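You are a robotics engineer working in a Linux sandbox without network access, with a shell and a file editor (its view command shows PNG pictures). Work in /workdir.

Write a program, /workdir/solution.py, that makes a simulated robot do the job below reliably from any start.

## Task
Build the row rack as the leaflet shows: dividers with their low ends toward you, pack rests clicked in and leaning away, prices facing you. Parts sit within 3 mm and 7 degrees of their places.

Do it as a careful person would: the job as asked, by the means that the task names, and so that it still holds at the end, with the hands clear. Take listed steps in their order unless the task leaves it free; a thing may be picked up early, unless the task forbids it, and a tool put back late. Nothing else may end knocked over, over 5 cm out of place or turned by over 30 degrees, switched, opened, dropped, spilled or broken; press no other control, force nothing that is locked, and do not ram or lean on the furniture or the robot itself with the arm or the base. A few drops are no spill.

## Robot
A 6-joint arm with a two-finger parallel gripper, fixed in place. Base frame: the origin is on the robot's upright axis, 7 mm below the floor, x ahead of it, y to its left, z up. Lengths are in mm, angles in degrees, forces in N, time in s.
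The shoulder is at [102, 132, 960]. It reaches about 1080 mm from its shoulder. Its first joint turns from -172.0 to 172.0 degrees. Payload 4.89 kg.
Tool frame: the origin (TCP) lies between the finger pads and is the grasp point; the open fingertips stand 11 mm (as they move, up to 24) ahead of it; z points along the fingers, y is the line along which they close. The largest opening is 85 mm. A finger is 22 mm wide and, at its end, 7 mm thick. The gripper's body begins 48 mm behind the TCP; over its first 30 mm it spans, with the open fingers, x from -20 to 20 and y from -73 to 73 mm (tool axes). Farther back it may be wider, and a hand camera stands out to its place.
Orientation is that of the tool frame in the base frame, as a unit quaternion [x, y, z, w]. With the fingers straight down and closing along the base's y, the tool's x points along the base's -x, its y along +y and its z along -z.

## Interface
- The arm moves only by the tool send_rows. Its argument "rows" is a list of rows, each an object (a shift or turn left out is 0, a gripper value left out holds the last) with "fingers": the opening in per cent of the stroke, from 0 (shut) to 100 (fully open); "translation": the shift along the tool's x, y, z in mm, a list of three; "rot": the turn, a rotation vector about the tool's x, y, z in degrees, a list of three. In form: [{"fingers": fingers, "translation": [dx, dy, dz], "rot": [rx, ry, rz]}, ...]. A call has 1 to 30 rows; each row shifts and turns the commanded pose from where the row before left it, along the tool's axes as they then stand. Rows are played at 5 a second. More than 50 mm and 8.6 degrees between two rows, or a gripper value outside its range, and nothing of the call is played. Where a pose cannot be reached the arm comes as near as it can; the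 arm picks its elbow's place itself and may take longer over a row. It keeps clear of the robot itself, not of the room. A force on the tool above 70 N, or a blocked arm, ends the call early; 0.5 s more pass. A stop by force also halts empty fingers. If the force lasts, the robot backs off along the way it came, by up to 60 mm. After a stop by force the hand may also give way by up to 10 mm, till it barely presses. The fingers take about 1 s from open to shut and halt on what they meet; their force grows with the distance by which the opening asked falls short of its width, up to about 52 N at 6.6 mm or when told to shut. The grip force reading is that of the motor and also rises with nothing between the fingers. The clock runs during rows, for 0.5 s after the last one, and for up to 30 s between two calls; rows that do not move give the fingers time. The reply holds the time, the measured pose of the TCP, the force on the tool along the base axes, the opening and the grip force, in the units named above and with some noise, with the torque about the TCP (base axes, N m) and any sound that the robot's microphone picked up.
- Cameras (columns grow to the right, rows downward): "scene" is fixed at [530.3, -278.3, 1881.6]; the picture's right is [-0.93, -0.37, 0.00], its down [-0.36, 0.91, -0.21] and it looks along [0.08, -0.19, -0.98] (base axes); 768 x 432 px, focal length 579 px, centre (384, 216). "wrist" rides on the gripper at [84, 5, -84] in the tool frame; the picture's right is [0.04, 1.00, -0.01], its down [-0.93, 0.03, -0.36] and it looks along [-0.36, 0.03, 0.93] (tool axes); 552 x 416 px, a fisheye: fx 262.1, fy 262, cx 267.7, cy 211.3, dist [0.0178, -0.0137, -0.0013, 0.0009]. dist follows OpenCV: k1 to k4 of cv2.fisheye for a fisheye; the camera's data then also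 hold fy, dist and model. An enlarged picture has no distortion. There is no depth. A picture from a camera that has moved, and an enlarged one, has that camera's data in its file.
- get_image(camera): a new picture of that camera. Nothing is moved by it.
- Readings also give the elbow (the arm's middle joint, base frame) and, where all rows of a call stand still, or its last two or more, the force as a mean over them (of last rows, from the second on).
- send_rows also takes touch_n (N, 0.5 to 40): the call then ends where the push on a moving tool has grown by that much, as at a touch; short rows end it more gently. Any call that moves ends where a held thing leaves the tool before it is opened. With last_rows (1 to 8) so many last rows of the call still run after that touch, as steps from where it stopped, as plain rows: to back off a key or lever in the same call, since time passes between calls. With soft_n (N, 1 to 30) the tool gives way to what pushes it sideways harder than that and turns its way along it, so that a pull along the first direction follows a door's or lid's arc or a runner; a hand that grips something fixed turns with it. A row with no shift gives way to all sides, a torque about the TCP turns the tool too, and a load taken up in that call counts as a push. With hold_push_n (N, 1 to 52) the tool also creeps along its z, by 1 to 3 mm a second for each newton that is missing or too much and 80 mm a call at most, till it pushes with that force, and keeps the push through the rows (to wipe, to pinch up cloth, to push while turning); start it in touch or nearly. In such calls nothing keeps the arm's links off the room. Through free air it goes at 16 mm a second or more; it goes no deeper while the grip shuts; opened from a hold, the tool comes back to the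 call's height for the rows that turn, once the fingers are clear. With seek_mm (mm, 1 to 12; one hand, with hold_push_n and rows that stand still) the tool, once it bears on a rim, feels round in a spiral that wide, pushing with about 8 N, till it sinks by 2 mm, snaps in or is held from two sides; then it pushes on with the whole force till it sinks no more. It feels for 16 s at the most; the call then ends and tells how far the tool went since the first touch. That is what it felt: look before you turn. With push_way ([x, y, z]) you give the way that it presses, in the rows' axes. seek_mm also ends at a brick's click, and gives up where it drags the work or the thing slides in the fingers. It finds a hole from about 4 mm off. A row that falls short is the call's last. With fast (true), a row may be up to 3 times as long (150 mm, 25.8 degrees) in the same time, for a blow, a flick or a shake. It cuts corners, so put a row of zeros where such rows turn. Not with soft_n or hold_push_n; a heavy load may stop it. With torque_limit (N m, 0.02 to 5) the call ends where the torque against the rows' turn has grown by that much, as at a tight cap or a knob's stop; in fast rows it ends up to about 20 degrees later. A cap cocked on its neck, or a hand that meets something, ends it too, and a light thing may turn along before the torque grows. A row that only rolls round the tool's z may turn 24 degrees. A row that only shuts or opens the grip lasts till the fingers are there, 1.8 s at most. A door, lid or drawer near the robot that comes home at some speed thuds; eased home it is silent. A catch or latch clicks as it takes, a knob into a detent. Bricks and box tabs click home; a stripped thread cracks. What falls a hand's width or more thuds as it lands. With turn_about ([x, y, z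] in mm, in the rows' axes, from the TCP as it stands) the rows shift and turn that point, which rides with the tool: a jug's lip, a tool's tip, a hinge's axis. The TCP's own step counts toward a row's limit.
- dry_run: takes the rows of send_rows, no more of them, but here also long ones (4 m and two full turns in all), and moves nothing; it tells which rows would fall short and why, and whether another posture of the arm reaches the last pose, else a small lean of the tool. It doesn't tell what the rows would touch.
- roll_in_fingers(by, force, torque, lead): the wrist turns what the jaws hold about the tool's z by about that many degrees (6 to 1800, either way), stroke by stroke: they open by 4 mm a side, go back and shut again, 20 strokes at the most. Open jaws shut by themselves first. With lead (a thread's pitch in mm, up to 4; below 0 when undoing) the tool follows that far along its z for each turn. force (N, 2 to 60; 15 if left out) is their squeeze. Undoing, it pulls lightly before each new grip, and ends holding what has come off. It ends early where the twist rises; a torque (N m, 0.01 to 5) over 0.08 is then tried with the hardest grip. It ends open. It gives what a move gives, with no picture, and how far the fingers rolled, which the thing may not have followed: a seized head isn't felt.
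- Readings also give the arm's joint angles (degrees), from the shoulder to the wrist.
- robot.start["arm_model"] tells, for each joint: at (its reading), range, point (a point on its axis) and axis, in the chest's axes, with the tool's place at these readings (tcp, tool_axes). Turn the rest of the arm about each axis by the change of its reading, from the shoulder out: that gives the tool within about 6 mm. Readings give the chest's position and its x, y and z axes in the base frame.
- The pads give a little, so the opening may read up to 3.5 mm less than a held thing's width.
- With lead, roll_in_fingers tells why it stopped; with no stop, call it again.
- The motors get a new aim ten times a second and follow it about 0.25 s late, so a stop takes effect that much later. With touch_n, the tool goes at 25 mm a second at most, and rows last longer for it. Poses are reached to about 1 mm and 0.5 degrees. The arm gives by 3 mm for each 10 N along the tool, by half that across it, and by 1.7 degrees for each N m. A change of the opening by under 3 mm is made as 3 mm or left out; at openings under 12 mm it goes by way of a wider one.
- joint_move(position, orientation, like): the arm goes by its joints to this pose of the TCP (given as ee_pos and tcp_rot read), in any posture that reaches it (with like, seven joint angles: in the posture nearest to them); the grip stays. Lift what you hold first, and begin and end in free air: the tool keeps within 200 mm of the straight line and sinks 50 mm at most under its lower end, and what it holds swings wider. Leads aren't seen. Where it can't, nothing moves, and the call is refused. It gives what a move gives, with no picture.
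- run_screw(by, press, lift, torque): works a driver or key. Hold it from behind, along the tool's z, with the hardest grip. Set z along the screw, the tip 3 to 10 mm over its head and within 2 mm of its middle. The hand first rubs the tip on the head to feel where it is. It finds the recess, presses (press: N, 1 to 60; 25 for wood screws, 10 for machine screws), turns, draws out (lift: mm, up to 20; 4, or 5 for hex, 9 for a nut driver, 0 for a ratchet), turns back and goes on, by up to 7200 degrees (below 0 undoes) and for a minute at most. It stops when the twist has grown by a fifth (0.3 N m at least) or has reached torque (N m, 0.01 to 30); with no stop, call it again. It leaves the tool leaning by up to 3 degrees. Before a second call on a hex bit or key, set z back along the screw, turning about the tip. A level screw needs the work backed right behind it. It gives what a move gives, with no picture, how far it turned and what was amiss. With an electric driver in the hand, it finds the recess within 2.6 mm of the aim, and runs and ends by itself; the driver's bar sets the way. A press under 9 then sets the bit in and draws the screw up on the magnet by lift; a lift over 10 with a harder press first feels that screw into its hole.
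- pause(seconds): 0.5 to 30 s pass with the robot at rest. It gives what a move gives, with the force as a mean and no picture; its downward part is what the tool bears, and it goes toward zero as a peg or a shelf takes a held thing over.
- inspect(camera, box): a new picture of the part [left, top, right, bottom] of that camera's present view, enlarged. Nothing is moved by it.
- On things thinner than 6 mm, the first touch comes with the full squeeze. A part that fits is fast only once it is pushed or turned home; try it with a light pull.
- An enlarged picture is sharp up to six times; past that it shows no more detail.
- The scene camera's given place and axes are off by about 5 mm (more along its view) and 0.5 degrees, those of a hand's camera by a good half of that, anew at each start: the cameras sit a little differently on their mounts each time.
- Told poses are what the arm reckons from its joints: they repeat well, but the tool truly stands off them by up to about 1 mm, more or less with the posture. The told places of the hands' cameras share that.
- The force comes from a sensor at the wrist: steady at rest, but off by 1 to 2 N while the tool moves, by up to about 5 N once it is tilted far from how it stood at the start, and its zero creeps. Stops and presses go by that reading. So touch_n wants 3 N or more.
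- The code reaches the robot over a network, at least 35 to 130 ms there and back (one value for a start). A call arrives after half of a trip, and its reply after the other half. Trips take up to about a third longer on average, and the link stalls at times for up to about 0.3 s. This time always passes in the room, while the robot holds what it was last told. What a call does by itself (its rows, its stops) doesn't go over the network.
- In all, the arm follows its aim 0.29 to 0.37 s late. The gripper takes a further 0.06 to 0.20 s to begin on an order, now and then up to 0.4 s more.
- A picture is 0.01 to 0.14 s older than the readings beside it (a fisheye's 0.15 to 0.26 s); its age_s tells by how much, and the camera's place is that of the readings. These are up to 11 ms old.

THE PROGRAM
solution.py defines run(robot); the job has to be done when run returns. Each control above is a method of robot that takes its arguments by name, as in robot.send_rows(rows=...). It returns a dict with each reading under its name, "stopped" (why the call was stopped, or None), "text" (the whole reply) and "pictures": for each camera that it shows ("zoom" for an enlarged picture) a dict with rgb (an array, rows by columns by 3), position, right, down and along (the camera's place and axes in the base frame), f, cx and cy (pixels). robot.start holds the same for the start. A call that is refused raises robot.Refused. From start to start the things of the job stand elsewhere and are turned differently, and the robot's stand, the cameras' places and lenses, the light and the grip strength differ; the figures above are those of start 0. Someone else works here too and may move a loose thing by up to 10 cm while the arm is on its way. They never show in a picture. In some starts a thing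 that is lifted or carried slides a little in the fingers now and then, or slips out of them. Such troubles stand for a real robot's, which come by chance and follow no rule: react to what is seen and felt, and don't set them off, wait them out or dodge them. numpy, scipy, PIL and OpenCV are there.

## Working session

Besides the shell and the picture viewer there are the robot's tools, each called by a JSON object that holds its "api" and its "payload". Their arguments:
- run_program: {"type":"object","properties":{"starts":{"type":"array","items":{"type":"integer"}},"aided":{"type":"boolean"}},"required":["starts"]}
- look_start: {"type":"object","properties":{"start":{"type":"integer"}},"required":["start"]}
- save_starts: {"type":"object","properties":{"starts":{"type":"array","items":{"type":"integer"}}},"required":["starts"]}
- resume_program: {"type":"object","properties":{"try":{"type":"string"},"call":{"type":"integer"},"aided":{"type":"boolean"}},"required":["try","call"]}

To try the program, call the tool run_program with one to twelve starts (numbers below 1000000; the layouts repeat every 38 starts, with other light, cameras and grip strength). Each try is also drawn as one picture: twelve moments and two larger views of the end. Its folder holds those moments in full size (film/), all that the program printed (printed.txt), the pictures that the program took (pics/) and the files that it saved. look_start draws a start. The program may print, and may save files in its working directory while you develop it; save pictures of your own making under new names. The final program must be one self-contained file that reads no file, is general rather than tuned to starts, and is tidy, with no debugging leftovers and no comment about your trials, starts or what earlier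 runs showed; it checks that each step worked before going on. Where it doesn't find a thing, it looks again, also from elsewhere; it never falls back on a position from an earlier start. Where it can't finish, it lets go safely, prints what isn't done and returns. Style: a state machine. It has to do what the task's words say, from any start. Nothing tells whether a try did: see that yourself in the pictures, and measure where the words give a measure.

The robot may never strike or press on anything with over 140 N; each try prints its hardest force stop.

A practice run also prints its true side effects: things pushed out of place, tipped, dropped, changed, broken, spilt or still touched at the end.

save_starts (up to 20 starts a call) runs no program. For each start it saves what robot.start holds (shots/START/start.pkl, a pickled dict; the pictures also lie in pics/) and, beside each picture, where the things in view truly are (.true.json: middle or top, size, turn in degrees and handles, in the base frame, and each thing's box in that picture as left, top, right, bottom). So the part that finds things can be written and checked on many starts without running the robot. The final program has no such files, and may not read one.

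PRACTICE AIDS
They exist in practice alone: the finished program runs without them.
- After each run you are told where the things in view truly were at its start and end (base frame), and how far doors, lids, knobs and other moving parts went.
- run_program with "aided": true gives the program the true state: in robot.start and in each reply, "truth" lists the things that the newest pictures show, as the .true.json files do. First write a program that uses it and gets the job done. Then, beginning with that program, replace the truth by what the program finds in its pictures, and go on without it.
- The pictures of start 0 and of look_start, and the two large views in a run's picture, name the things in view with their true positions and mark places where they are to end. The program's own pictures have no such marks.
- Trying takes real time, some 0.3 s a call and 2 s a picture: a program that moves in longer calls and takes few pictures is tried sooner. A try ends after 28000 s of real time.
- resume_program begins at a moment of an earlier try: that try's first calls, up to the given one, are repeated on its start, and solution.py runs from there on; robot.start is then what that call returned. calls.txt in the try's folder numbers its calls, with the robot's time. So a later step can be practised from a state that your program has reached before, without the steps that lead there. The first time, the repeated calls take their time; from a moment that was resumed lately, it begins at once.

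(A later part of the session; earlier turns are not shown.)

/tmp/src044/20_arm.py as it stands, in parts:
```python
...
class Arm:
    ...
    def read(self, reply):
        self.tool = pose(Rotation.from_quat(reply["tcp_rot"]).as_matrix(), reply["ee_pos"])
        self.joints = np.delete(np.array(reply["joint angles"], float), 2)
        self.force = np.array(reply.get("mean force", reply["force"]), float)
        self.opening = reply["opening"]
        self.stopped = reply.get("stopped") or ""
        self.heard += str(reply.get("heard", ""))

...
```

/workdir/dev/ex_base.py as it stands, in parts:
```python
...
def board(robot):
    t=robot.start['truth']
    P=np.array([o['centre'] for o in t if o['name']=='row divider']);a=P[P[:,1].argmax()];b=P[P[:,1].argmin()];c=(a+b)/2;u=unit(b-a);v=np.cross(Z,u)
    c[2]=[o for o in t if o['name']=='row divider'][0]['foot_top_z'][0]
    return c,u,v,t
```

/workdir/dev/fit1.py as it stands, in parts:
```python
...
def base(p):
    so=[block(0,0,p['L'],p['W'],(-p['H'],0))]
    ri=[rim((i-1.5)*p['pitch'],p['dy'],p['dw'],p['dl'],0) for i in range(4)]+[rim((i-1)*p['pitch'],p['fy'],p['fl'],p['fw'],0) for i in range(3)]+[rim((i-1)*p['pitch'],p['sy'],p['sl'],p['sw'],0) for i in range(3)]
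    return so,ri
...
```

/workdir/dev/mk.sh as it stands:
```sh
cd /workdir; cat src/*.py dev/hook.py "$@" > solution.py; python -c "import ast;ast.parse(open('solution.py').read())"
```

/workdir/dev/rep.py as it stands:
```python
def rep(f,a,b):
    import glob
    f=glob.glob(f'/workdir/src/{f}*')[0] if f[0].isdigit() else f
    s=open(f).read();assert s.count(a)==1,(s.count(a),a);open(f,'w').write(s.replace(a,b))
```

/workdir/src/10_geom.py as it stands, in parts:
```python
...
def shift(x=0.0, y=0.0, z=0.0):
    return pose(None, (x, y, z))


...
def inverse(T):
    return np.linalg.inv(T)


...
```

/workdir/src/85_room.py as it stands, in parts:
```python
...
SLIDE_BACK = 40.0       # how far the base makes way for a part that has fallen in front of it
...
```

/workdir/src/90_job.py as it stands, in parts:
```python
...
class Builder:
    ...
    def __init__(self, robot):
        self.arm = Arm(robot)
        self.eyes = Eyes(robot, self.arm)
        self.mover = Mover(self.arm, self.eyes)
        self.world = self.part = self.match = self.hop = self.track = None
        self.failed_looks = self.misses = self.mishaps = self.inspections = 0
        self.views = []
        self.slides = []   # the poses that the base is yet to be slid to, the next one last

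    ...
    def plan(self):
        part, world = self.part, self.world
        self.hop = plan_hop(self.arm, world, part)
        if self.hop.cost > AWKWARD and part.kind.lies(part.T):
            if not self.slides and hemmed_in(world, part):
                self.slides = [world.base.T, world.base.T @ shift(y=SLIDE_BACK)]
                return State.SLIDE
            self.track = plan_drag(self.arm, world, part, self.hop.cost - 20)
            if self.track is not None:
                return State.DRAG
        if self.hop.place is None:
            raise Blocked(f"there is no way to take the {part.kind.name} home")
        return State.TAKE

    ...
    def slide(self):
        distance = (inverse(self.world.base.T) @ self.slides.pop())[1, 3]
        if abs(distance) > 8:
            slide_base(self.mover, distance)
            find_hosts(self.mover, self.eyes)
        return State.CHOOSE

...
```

```bash
cd /workdir && cat > /tmp/r.py <<'E'
exec(open('dev/rep.py').read())
rep('90','''        self.slides = []   # the poses that the base is yet to be slid to, the next one last''','''        self.slides = []   # the poses on the board that the base is yet to be slid to, the next one last''')
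rep('90','''                self.slides = [world.base.T, world.base.T @ shift(y=SLIDE_BACK)]''','''                self.slides = [inverse(world.board.T) @ world.base.T @ shift(y=back) for back in (0, SLIDE_BACK)]''')
rep('90','''(inverse(self.world.base.T) @ self.slides.pop())''','''(inverse(self.world.base.T) @ self.world.board.T @ self.slides.pop())''')
E
python /tmp/r.py; grep -n "slides" src/*.py dev/*.py; awk 'length>120{print FILENAME": "FNR}' src/*.py; sh dev/mk.sh && time python dev/smoke.py 030_start38027:187 | uniq -c; ls runs | sed 's/.*start//' | sort -n | uniq | awk '$1>=190000' | tr '\n' ' '
```

```text
src/85_room.py:84:    """Sets the fingertips down on a part and slides it along, pressing all the way."""
src/90_job.py:49:        self.slides = []   # the poses on the board that the base is yet to be slid to, the next one last
src/90_job.py:111:        if self.slides and all(part.home for part in self.world.parts):
src/90_job.py:160:            if not self.slides and hemmed_in(world, part):
src/90_job.py:161:                self.slides = [inverse(world.board.T) @ world.base.T @ shift(y=back) for back in (0, SLIDE_BACK)]
src/90_job.py:179:        distance = (inverse(self.world.base.T) @ self.world.board.T @ self.slides.pop())[1, 3]
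dev/slidetest.py:12:    self.slides=[self.orig@shift(y=40*(n%2==1))];return State.SLIDE
      1 SLIDE: the fingertips met something on the way to the base
      1 The rack is built.
190009 190011 190021 190030 190035 
real	0m37.772s
user	0m36.925s
sys	0m0.546s
```

```bash
cd /workdir && cat src/30_vision.py src/40_kit.py
```

```text
# --------------------------------------------------------------------------- pictures

BINS = 8          # edge directions that the coarse search tells apart
BORDER = 120      # cells of padding round an evidence map
GRADES = 500      # whole numbers to a unit of tone, in the blurred copies that are kept of a picture
UNSEEN = 0.3      # evidence granted to an edge that no picture shows


def camera_pose(picture):
    axes = np.column_stack([picture["right"], picture["down"], picture["along"]])
    return pose(Rotation.from_matrix(axes).as_matrix(), picture["position"])


def sample(image, uv):
    """The image's values at a table of sub-pixel places."""
    uv = uv.astype(np.float32)
    return cv2.remap(image, uv[..., 0], uv[..., 1], cv2.INTER_LINEAR, borderMode=cv2.BORDER_REPLICATE)


class View:
    """A picture without distortion, its camera, and what of the robot stands in its way."""

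    def __init__(self, picture, mount, tint, arm):
        self.rgb, self.blurred = np.asarray(picture["rgb"], np.uint8), {}
        self.size = np.array(self.rgb.shape[1::-1])
        self.f, self.centre = picture["f"], np.array([picture["cx"], picture["cy"]]) - 0.5
        self.told, self.mount, self.tint = camera_pose(picture), mount, tint
        self.in_front = [Thing(arm.hand(arm.opening).shape, arm.tool)]
        self.spheres = arm.kinematics.spheres(arm.joints[None])[0]

    @property
    def tone(self):
        return np.sqrt(self.rgb.astype(np.float32) + 4)

    @property
    def camera(self):
        return self.told @ twist(self.mount)

    @property
    def eye(self):
        return self.camera[:3, 3]

    def project(self, points, camera=None):
        seen = apply(inverse(self.camera if camera is None else camera), points)
        return self.f * seen[..., :2] / np.maximum(seen[..., 2:], 1) + self.centre

    def rays(self, uv):
        return np.insert((uv - self.centre) / self.f, 2, 1, axis=-1) @ self.camera[:3, :3].T

    def magnification(self, point):
        """Pixels to a millimetre at a point."""
        return self.f / max(apply(inverse(self.camera), point)[2], 0.5 * np.linalg.norm(point - self.eye))

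    def shows(self, points, others=()):
        """Which points lie in the picture with neither the robot nor other things before them."""
        uv, eye = self.project(points), self.eye
        shown = np.all((uv > 3) & (uv < self.size - 4), axis=-1)
        points = points[shown]
        along = unit(points - eye) @ (self.spheres - eye).T
        beside = dot(self.spheres - eye, self.spheres - eye) - along ** 2
        clear = ~np.any((along > 0) & (beside < LINK_RADIUS ** 2), axis=-1)
        for thing in self.in_front:
            clear &= ~thing.hides(eye, points, grow=1.0)
        for thing in others:
            clear &= ~thing.hides(eye, points)
        shown[shown] = clear
        return shown

    def colours(self, points):
        uv = np.clip(np.round(self.project(points)), 0, self.size - 1).astype(int)
        return self.rgb[uv[..., 1], uv[..., 0]] / self.tint

    def evidence(self, likeness, cell, known):
        """Coarse maps (0 to 255) of the edges in each direction, and last of a likeness, in cells of some pixels.

        Edges at the known pixels belong to other things and count no more than those that are out of sight.
        """
        def shrink(image):
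            image = cv2.GaussianBlur(image, (0, 0), max(0.45 * cell, 0.6))
            size = tuple(np.ceil(self.size / cell).astype(int).tolist())
            return cv2.warpAffine(image, np.eye(2, 3) / cell, size, borderMode=cv2.BORDER_REPLICATE)

        tone = shrink(self.tone)
        gx, gy = (cv2.Sobel(tone, cv2.CV_32F, *order) / 4 for order in ((1, 0), (0, 1)))
        xx, xy, yy = dot(gx, gx), dot(gx, gy), dot(gy, gy)
        strength = np.sqrt(np.hypot(xx - yy, 2 * xy))
        strength = np.maximum(strength - 0.75 * cv2.GaussianBlur(strength, (0, 0), 1.5), 0)
        strength = strength / (strength + 0.45)
        taken = np.zeros(strength.shape, np.uint8)
        taken[tuple(np.minimum(np.round(known[:, ::-1] / cell), np.array(taken.shape) - 1).astype(int).T)] = 1
        strength = np.where(cv2.dilate(taken, None), np.minimum(strength, UNSEEN), strength)
        direction = np.arctan2(2 * xy, xx - yy) / 2
        maps = [strength * np.cos(direction - np.pi * b / BINS) ** 8 for b in range(BINS)]
        maps = [np.maximum(m, 0.7 * cv2.dilate(m, None)) for m in maps] + [likeness(shrink(self.rgb) / self.tint)]
        maps = np.pad(maps, ((0, 0), (BORDER, BORDER), (BORDER, BORDER)), constant_values=UNSEEN)
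        return (255 * maps).astype(np.uint8)

    def edges_near(self, uv, normals, reach, darkening):
        """Offsets (pixels) and strengths of the best edges along the normals; some have to darken that way."""
        step = max(1, round(reach / 12))
        if step not in self.blurred:
            self.blurred[step] = np.int16(GRADES * cv2.GaussianBlur(self.tone, (0, 0), 0.8 * step))
        tone = self.blurred[step]
        offsets = np.arange(-int(reach / step) - 2, int(reach / step) + 3) * step
        line = uv[:, None] + normals[:, None] * offsets[:, None]
        profile = sum(sample(tone, line + aside * normals[:, None, ::-1] * (1, -1)) for aside in (-2.5, 0, 2.5))
        slope = (profile[:, 2:] - profile[:, :-2]) / (3 * GRADES)
        strength = np.linalg.norm(slope, axis=2)
        left, mid, right = strength[:, :-2], strength[:, 1:-1], strength[:, 2:]
        peak = (mid >= left) & (mid >= right) & ~(darkening[:, None] & (slope[:, 1:-1].sum(axis=2) > 0))
        best = (peak * np.sqrt(mid) * np.exp(-(offsets[2:-2] / reach) ** 2)).argmax(axis=1)
        left, mid, right, peak = (a[np.arange(len(best)), best] for a in (left, mid, right, peak))
        between = np.clip(0.5 * (left - right) / np.minimum(left - 2 * mid + right, -1e-6), -1, 1)
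        return offsets[2:-2][best] + step * between, mid * peak


class Eyes:
    """Takes enlarged pictures of places, and keeps how each camera is found to sit and to tint what it sees."""

    def __init__(self, robot, arm):
        self.robot, self.arm = robot, arm
        self.lenses = robot.start["pictures"]
        self.mounts = {"wrist": np.zeros(6), "scene": np.zeros(6)}
        self.tints = {"wrist": np.ones(3), "scene": np.ones(3)}

    @property
    def scene_camera(self):
        return camera_pose(self.lenses["scene"]) @ twist(self.mounts["scene"])

    def pixels(self, camera, points):
        """Where points fall in a camera's whole picture, and that picture's size."""
        lens = self.lenses[camera]
        seen = apply(inverse(self.scene_camera if camera == "scene" else self.arm.tool @ self.arm.camera), points)
        angle = np.minimum(np.arctan2(np.linalg.norm(seen[..., :2], axis=-1), seen[..., 2]), 0.9)
        radius = np.tan(angle) if camera == "scene" else angle
        uv = lens["f"] * unit(seen[..., :2]) * radius[..., None] + (lens["cx"], lens["cy"])
        return uv, np.array(np.shape(lens["rgb"])[1::-1])

    def view(self, camera, picture):
        return View(picture, self.mounts[camera], self.tints[camera], self.arm)

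    def whole_scene(self):
        return self.view("scene", self.robot.get_image(camera="scene")["pictures"]["scene"])

    def zoom(self, camera, points, margin=10.0):
        """An enlarged picture that holds the points with some millimetres around them."""
        around = np.reshape(points, (-1, 1, 3)) + margin * np.vstack([np.eye(3), -np.eye(3)])
        uv, size = self.pixels(camera, around.reshape(-1, 3))
        low, high = np.clip(uv.min(axis=0), 0, size), np.clip(uv.max(axis=0), 0, size)
        widest = size if camera == "scene" else np.full(2, 0.9 * size.min())
        half = widest / 2 * np.clip(((high - low) / widest).max(), 0.17, 1)
        centre = np.clip((low + high) / 2, half, size - half)
        box = np.round([*(centre - half), *(centre + half)]).astype(int).tolist()
        return self.view(camera, self.robot.inspect(camera=camera, box=box)["pictures"]["zoom"])


# --------------------------------------------------------------------------- matching shapes to pictures

def outline_in(view, shape, T, others, camera=None):
    """The edge points of a shape that a view shows: their numbers, weights, pixels and outward normals."""
    weights = shape.salience(apply(inverse(T), view.eye))
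    points = apply(T, shape.points)
    chosen = np.flatnonzero(weights)
    chosen = chosen[view.shows(points[chosen], others)]
    uv, along, out = (view.project(points[chosen] + d[chosen] @ T[:3, :3].T, camera)
                      for d in (0 * points, shape.tangents, (shape.side_a + shape.side_b) * (1, 1, 0)))
    normals = unit(along - uv)[:, ::-1] * (1, -1)
    return chosen, weights[chosen], uv, normals * np.where(dot(normals, out - uv) < 0, -1, 1)[:, None]


def fit(views, shape, model, sigma, reaches, others=(), white=False):
    """Fits unknowns x with the spreads sigma to the edges seen; model(x) gives the shape's and the cameras' poses.

    Edges are looked for within each of the reaches (mm) in turn. A white shape's top outshines what borders it.
    """
    sigma = np.asarray(sigma, float)
    x = np.zeros(len(sigma))
    for reach in reaches:
        T, cameras = model(x)
        matches = []
        for i, view in enumerate(views):
            chosen, weights, uv, normals = outline_in(view, shape, T, others, cameras[i])
            if len(chosen):
                zoom = view.magnification(apply(T, shape.points[chosen].mean(axis=0)))
                offsets, strength = view.edges_near(uv, normals, max(2.5, reach * zoom), shape.on_top[chosen] & white)
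                weights = np.where(shape.on_top[chosen], 1.0, 0.2) if white else weights
                matches.append((i, shape.points[chosen], uv + normals * offsets[:, None], normals / max(zoom, 2.0),
                                weights * ramp(strength, 0.1, 0.5)))
        if not matches:
            break

        def misses(values):
            placed, seen_from = model(values)
            return np.concatenate([dot(views[j].project(apply(placed, points), seen_from[j]) - found, across)
                                   for j, points, found, across, _ in matches])

        trust = np.concatenate([match[-1] for match in matches])
        miss = misses(x)
        slopes = np.column_stack([(misses(x + 1e-3 * axis) - miss) / 1e-3 for axis in np.eye(len(x))])
        for _ in range(4):
            weighted = slopes.T * (2 * trust / (1 + (miss / (0.7 * reach)) ** 2) ** 2)
            step = np.linalg.solve(weighted @ slopes + np.diag(sigma ** -2), weighted @ miss + x / sigma ** 2)
            x, miss = x - step, miss - slopes @ step
    return x


def refine(views, shape, T, sigma, reaches, others=(), white=False):
    """The pose near T that fits the pictures; sigma is the freedom along and about the shape's own axes."""
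    cameras = [view.camera for view in views]

    def model(x):
        return T @ shift(*shape.middle) @ twist(x) @ shift(*-shape.middle), cameras

    return model(fit(views, shape, model, sigma, reaches, others, white))[0]


def support(views, shape, T, others=(), white=False, slack=0.7):
    """The share of a shape's visible edges that the pictures bear out to within some slack (mm)."""
    found, expected = 0.0, 5.0
    for view in views:
        chosen, weights, uv, normals = outline_in(view, shape, T, others)
        if len(chosen):
            pixels = max(1.0, slack * view.magnification(apply(T, shape.points[chosen].mean(axis=0))))
            offsets, strength = view.edges_near(uv, normals, 3 * pixels, shape.on_top[chosen] & white)
            found += weights @ (ramp(np.abs(offsets), 1.6 * pixels, 0.8 * pixels) * ramp(strength, 0.15, 0.45))
            expected += weights.sum()
    return found / expected


def clearest(views, point, count):
    """The views that show a point's surroundings largest."""
    around = point + grid((-20, 20), (-20, 20), [0])
    worth = [view.shows(around).mean() * view.magnification(point) for view in views]
    return [views[i] for i in np.argsort(worth)[::-1][:count] if worth[i] > 0]


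def resemblance(views, likeness, points, others=()):
    """The mean likeness with which the pictures show each of some points."""
    total, count = np.zeros(len(points)), np.full(len(points), 0.3)
    for view in views:
        shown = view.shows(points, others)
        total += shown * likeness(view.colours(points))
        count += shown
    return total / count


def search(views, shape, likeness, poses, offsets, cell, others=(), keep=6, count=72):
    """Tries each pose at each offset against coarse edge and colour maps; gives the best that differ."""
    poses = np.asarray(poses)
    middles = apply(poses, shape.middle)
    middle = middles.mean(axis=0)
    inner = shape.points[np.linspace(0, len(shape.points) - 1, count // 3).astype(int)]
    inner = apply(poses, 0.6 * inner + 0.4 * shape.points.mean(axis=0))
    batches = np.array_split(np.arange(len(poses)), len(poses) // 64 + 1)
    counted = np.full((len(poses), len(offsets)), count / 3, np.float32)
    total = 255 * UNSEEN * counted
    for view in views:
        uv = view.project(middle + offsets)
        inside = np.flatnonzero(np.all((uv > 0) & (uv < view.size), axis=1))
        if not len(inside):
            continue
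        focus = middle + offsets[inside].mean(axis=0)
        pixels = max(cell * view.magnification(focus), 0.8)
        known = [outline_in(view, other.shape, other.T, [o for o in others if o is not other])[2] for other in others]
        maps = view.evidence(likeness, pixels, np.vstack([np.zeros((0, 2)), *known]))
        stride = np.array([1, maps.shape[2]])
        tiles = np.round((middle + offsets[inside] - focus) / min(0.18 * np.linalg.norm(focus - view.eye), 100 * cell))
        groups = [inside[np.all(tiles == tile, axis=1)] for tile in np.unique(tiles, axis=0)]
        for members, batch in itertools.product(groups, batches):
            here = offsets[members].mean(axis=0)
            salience = shape.salience(apply(inverse(poses[batch]), view.eye - here)[:, None]).cumsum(axis=1)
            chosen = np.array([np.searchsorted(row, (np.arange(count) + 0.5) / count * row[-1]) for row in salience])
            probes = np.concatenate([apply(poses[batch], shape.points[chosen]), inner[batch]], axis=1) + here
            at = view.project(probes)
            along = view.project(apply(poses[batch], (shape.points + shape.tangents)[chosen]) + here) - at[:, :count]
            layer = np.full(at.shape[:2], BINS)
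            layer[:, :count] = np.round(np.arctan2(along[..., 0], -along[..., 1]) * BINS / np.pi) % BINS
            cells = layer * maps[0].size + np.round(at / pixels + BORDER).astype(int) @ stride
            moves = view.project(middles[batch, None] + offsets[members]) - view.project(middles[batch, None] + here)
            moves = np.round(moves / pixels).astype(int) @ stride
            for i, shown in enumerate(view.shows(probes, others)):
                total[batch[i], members] += maps.take(cells[i, shown, None] + moves[i], mode="clip").sum(0, np.uint16)
                counted[batch[i], members] += shown.sum()
    scores, best = total / counted / 255, []
    while len(best) < keep and scores.max() > 0:
        i, j = np.unravel_index(scores.argmax(), scores.shape)
        best.append((float(scores[i, j]), shift(*offsets[j]) @ poses[i]))
        turned = np.abs(poses[:, :3, :3] - poses[i, :3, :3]).max(axis=(1, 2))
        scores[np.ix_(turned < 0.3, np.linalg.norm(offsets - offsets[j], axis=1) < 4 * cell)] = 0
    return best


# --------------------------------------------------------------------------- the kit
# Sizes at scale 1. The base's and the board's frames lie at the middle of the base's top as the kit is laid out:
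# x to the right, y away from the builder. A part's frame lies at the middle of its foot, with z up when it is fitted.

PITCH = 101.15
PLATE = 3.9
SLOT_DEPTH = 10.0
MAT_TOP, TABLE_TOP, HOLDER_TOP, HOLDER_FLOOR = -17.0, -26.0, -4.8, -14.3
DIVIDER_SLOTS = [((i - 1.5) * PITCH, 3.25) for i in range(4)]
FENCE_SLOTS = [((i - 1) * PITCH, -51.75) for i in range(3)]
SOCKETS = [((i - 1) * PITCH, 18.5) for i in range(3)]
REST_HOLDERS = [(233.7, -152.5), (233.7, 62.0), (-233.7, 62.0)]
DIVIDER_HOLDERS = [(side * 233.7 + step, -61.9) for side in (-1, 1) for step in (-23.85, 23.85)]
FENCE_HOLDERS = [((i - 1) * 119.2, -143.3) for i in range(3)]
TABLE = (-470.0, -420.0), (700.0, 270.0)
LEAFLET_FOOT, LEAFLET_SLOPE, LEAFLET_SIZE = (0.0, 135.0, -20.0), 60.0, (420.0, 305.0)
DRAWN_FENCES = [[(x + 32.2 * i, 69 - 8 * i, 0) for x in (-173.5, -39.5)] for i in range(3)]   # in its last drawings


def base_shape(scale):
    holes = [(DIVIDER_SLOTS, 4.4, 95.7), (FENCE_SLOTS, 88.6, 4.4), (SOCKETS, 19.4, 13.5)]
    return Shape([block(0, 0, 324.4, 126.2, (MAT_TOP, 0))],
                 [rim(*at, length, width, 0) for places, length, width in holes for at in places], 3.0, scale)


def board_shape(scale):
    solids = [block(0, -33.5, 591, 295.6, (TABLE_TOP, MAT_TOP)), block(*FENCE_HOLDERS[1], 352.4, 21, (MAT_TOP, -2.2))]
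    solids += [block(side * 233.7, -61.9, 76.3, 114.1, (MAT_TOP, -1.1)) for side in (-1, 1)]
    solids += [block(*at, 42, 34.2, (MAT_TOP, HOLDER_TOP)) for at in REST_HOLDERS]
    return Shape(solids, [rim(*at, 19.6, 13.8, HOLDER_TOP) for at in REST_HOLDERS], 4.0, scale)


def leaflet_shape(width, scale, backing=40.0):
    return Shape([block(0, LEAFLET_SIZE[1] / 2, width, LEAFLET_SIZE[1], (-backing, 0))], (), 6.0, scale)


def plate_shape(corners, scale):
    return Shape([[(x, y, z) for x, z in rounded(corners) for y in (-PLATE / 2, PLATE / 2)]], (), 2.5, scale)


def brightness(rgb):
    return ramp(rgb.min(axis=-1), 60, 170)


def anything(rgb):
    return np.full(rgb.shape[:-1], UNSEEN)


def chroma(rgb):
    """Colour without brightness, as a complex number: the angle is the hue, the size the saturation."""
    return rgb @ np.exp(2j * np.pi * np.arange(3) / 3) / (rgb.max(axis=-1) + 12)


def median_chroma(tones):
    return complex(np.median(np.real(tones)), np.median(np.imag(tones))) if len(tones) else 1e-9


def paperiness(rgb):
    return ramp(rgb.min(axis=-1), 40, 80) * ramp(np.abs(chroma(rgb)), 0.16, 0.08)


def greyness(rgb):
    """Grey, but neither glaring white like the base nor greenish like the board."""
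    colour = chroma(rgb)
    green = np.real(colour / np.exp(2.4j))
    return ramp(rgb.min(axis=-1), 240, 200) * ramp(np.abs(colour), 0.3, 0.15) * ramp(green, 0.09, 0.045)


def blackness(rgb):
    return ramp(rgb.max(axis=-1), 150, 50) * greyness(rgb)


def unlike(seen, colour):
    """How clearly chromas differ from a colour, in hue or in saturation."""
    return ramp(np.hypot(np.angle(seen / colour, deg=True) / 4, np.log(np.abs(seen / colour) + 1e-9) / 0.2), 1, 2)


def hue_likeness(colour, wood, table):
    """Of a colour's hue, but not coloured like the holders' wood, and better not like the table."""
    def likeness(rgb):
        seen = chroma(rgb)
        apart = unlike(seen, wood) * (0.6 + 0.4 * unlike(seen, table))
        return apart * ramp(np.abs(np.angle(seen / colour, deg=True)), 48, 18) * ramp(np.abs(seen), 0.15, 0.35)

    return likeness


class Kind:
    """A kind of part: its shape, the ways it lies on a flat top, and the ways to grip it."""

    def __init__(self, name, shape, arm):
        self.name, self.shape, self.arm = name, shape, arm
        self.probes = np.vstack([shape.corners, shape.points[::6]])
        box = zip(shape.corners.min(axis=0), shape.corners.max(axis=0))
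        lattice = grid(*(np.linspace(low, high, int((high - low) / 4.5) + 2) for low, high in box))
        self.bulk = np.vstack([shape.corners, lattice[shape.distance(lattice) < 0.1]])
        self.centre = self.bulk.mean(axis=0)
        self.grips = np.zeros((0, 4, 4))   # tool poses in the part's frame
        self.widths, self.costs, self.by_edges = np.zeros(0), np.zeros(0), np.zeros(0, bool)
        self.lying = []
        self.look_alikes = [np.eye(4)]   # turned like this, the part looks much the same

    def lies_on(self, *sides):
        """Notes the poses in which the part lies on those faces of its hull that look most nearly to the sides."""
        faces = ConvexHull(self.shape.corners).equations
        for side in sides:
            down = faces[np.argmax(faces[:, :3] @ side), :3]
            T = inverse(frame(unit(np.cross(down, Z if abs(down[2]) < 0.9 else Y)), -down, self.shape.middle))
            self.lying.append(shift(z=-apply(T, self.shape.corners)[:, 2].min()) @ T)

    def lies(self, T):
        """Whether a part at pose T lies rather than stands."""
        return max((T @ inverse(lying))[2, 2] for lying in self.lying) > 0.8

    def add_grips(self, closing, width, way, anchors, depths, swing, cost=0.0, by_edges=False):
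        """Adds grips that come in along a way, or swung off it, and reach some depth past an anchor point."""
        scale = self.shape.scale
        hand, pad = self.arm.hand(scale * width + CLEARANCE), grid(range(-10, 11, 2), [0], range(-30, 0))
        found = []
        for anchor, depth, angle, side in itertools.product(anchors, depths, range(-swing, swing + 1, 8), (-1, 1)):
            z, tilt = apply(turn(closing * angle), unit(way)), np.radians(abs(angle))
            tip = scale * np.array(anchor) + z * (scale * depth - PAD / 2 * np.sin(tilt)) / np.cos(tilt)
            if by_edges:   # only the foremost corners of the pads touch the part
                tip = scale * np.array(anchor) + way * depth + np.cross(closing, z) * np.sign(angle) * PAD / 2
            at_tip = frame(np.cross(side * closing, z), z, tip)
            grip = at_tip @ shift(z=-tip_ahead(scale * width))
            area = 2 * np.sum(self.shape.distance(apply(at_tip, pad)) < 0)
            if (by_edges or area >= 100) and hand.shape.distance(apply(inverse(grip), self.probes)).min() > 2:
                found.append((grip, scale * width, cost + 40 * ramp(area, 420, 60) ** 2, by_edges))
        old = (self.grips, self.widths, self.costs, self.by_edges)
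        self.grips, self.widths, self.costs, self.by_edges = (np.concatenate(pair) for pair in zip(old, zip(*found)))


def rest_kind(scale, arm):
    """A wedge that leans toward +y, on a foot with a tenon under it."""
    wedge = [(x, y, z) for x in (-16.75, 16.75) for y, z in ((-11.8, 17.6), (11.8, 17.6), (14.8, 78.3), (6.9, 78.3))]
    tenon = np.vstack([block(0, 0, 19, 13.3, (1.9, 10)), block(0, 0, 17, 11.3, [0.4])])
    kind = Kind("pack rest", Shape([wedge, block(0, 0, 33.6, 29.8, (10, 17.6)), tenon], (), 2.0, scale), arm)
    front, back = unit((0, -0.94, 0.33)), unit((0, 1, 0.02))
    kind.lies_on(front, back, X, -X)
    kind.look_alikes.append(half_turn((0, 0.15, 1), (0, -2.5, 0)))
    for way in (front, back):
        kind.add_grips(X, 33.6, way, [(0, 2.5, 38), (0, 4.5, 47)], (6.5, 4), 72)
        kind.add_grips(X, 33.6, way, [(0, 0, 16), (0, 1.5, 28)], (7, 3, 0, -3, -6), 56, 5)
    kind.add_grips(X, 33.6, -Z, [(0, 4, 55)], (13,), 40)
    for way in (X, -X):
        kind.add_grips(unit((0, 1, -0.16)), 20, way, [(0, 3.8, 46)], (10,), 64, 40)
    return kind


def divider_kind(scale, arm):
    """A plate whose low end is at -x."""
    outline = [(-47.6, 0, 0), (47.6, 0, 0), (47.6, 71, 7.5), (19, 71, 15), (-47.6, 33.8, 3.5)]
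    kind = Kind("divider", plate_shape(outline, scale), arm)
    kind.lies_on(Y, -Y)
    kind.look_alikes += [turn(Z * 180), half_turn((1, 0, 0.26), (-47.6, 0, 15.8))]
    kind.add_grips(Y, PLATE, -Z, [(-8, 0, 42), (8, 0, 50), (28, 0, 56)], (11, 4), 56)
    kind.add_grips(Y, PLATE, Z, [(0, 0, 12), (28, 0, 12)], (9,), 48, 15)
    kind.add_grips(Y, PLATE, X, [(-36, 0, 13)], (10, 4), 56, 15)
    kind.add_grips(Y, PLATE, -X, [(36, 0, 13), (36, 0, 54)], (10, 4), 56, 15)
    for way in (Y, -Y):
        kind.add_grips(Z, 71, way, [(31, 0, 35.5)], (1.2,), 48, 40, True)
    return kind


def fence_kind(scale, arm):
    """A plate whose price is on the face at -y."""
    kind = Kind("fence", plate_shape([(-43.6, 0, 0), (43.6, 0, 0), (43.6, 44, 5), (-43.6, 44, 5)], scale), arm)
    kind.lies_on(Y, -Y)
    kind.add_grips(Y, PLATE, -Z, [(0, 0, 33)], (10, 4), 48)
    kind.add_grips(Y, PLATE, -Z, [(-26, 0, 33), (26, 0, 33)], (10, 4), 56, 8)
    for side in (-1, 1):
        kind.add_grips(Y, PLATE, -side * X, [(32 * side, 0, 12), (32 * side, 0, 31)], (10, 4), 56, 15)
    for way in (Y, -Y):
        kind.add_grips(Z, 44, way, [(-27, 0, 22), (27, 0, 22)], (1.2,), 48, 40, True)
    return kind
```

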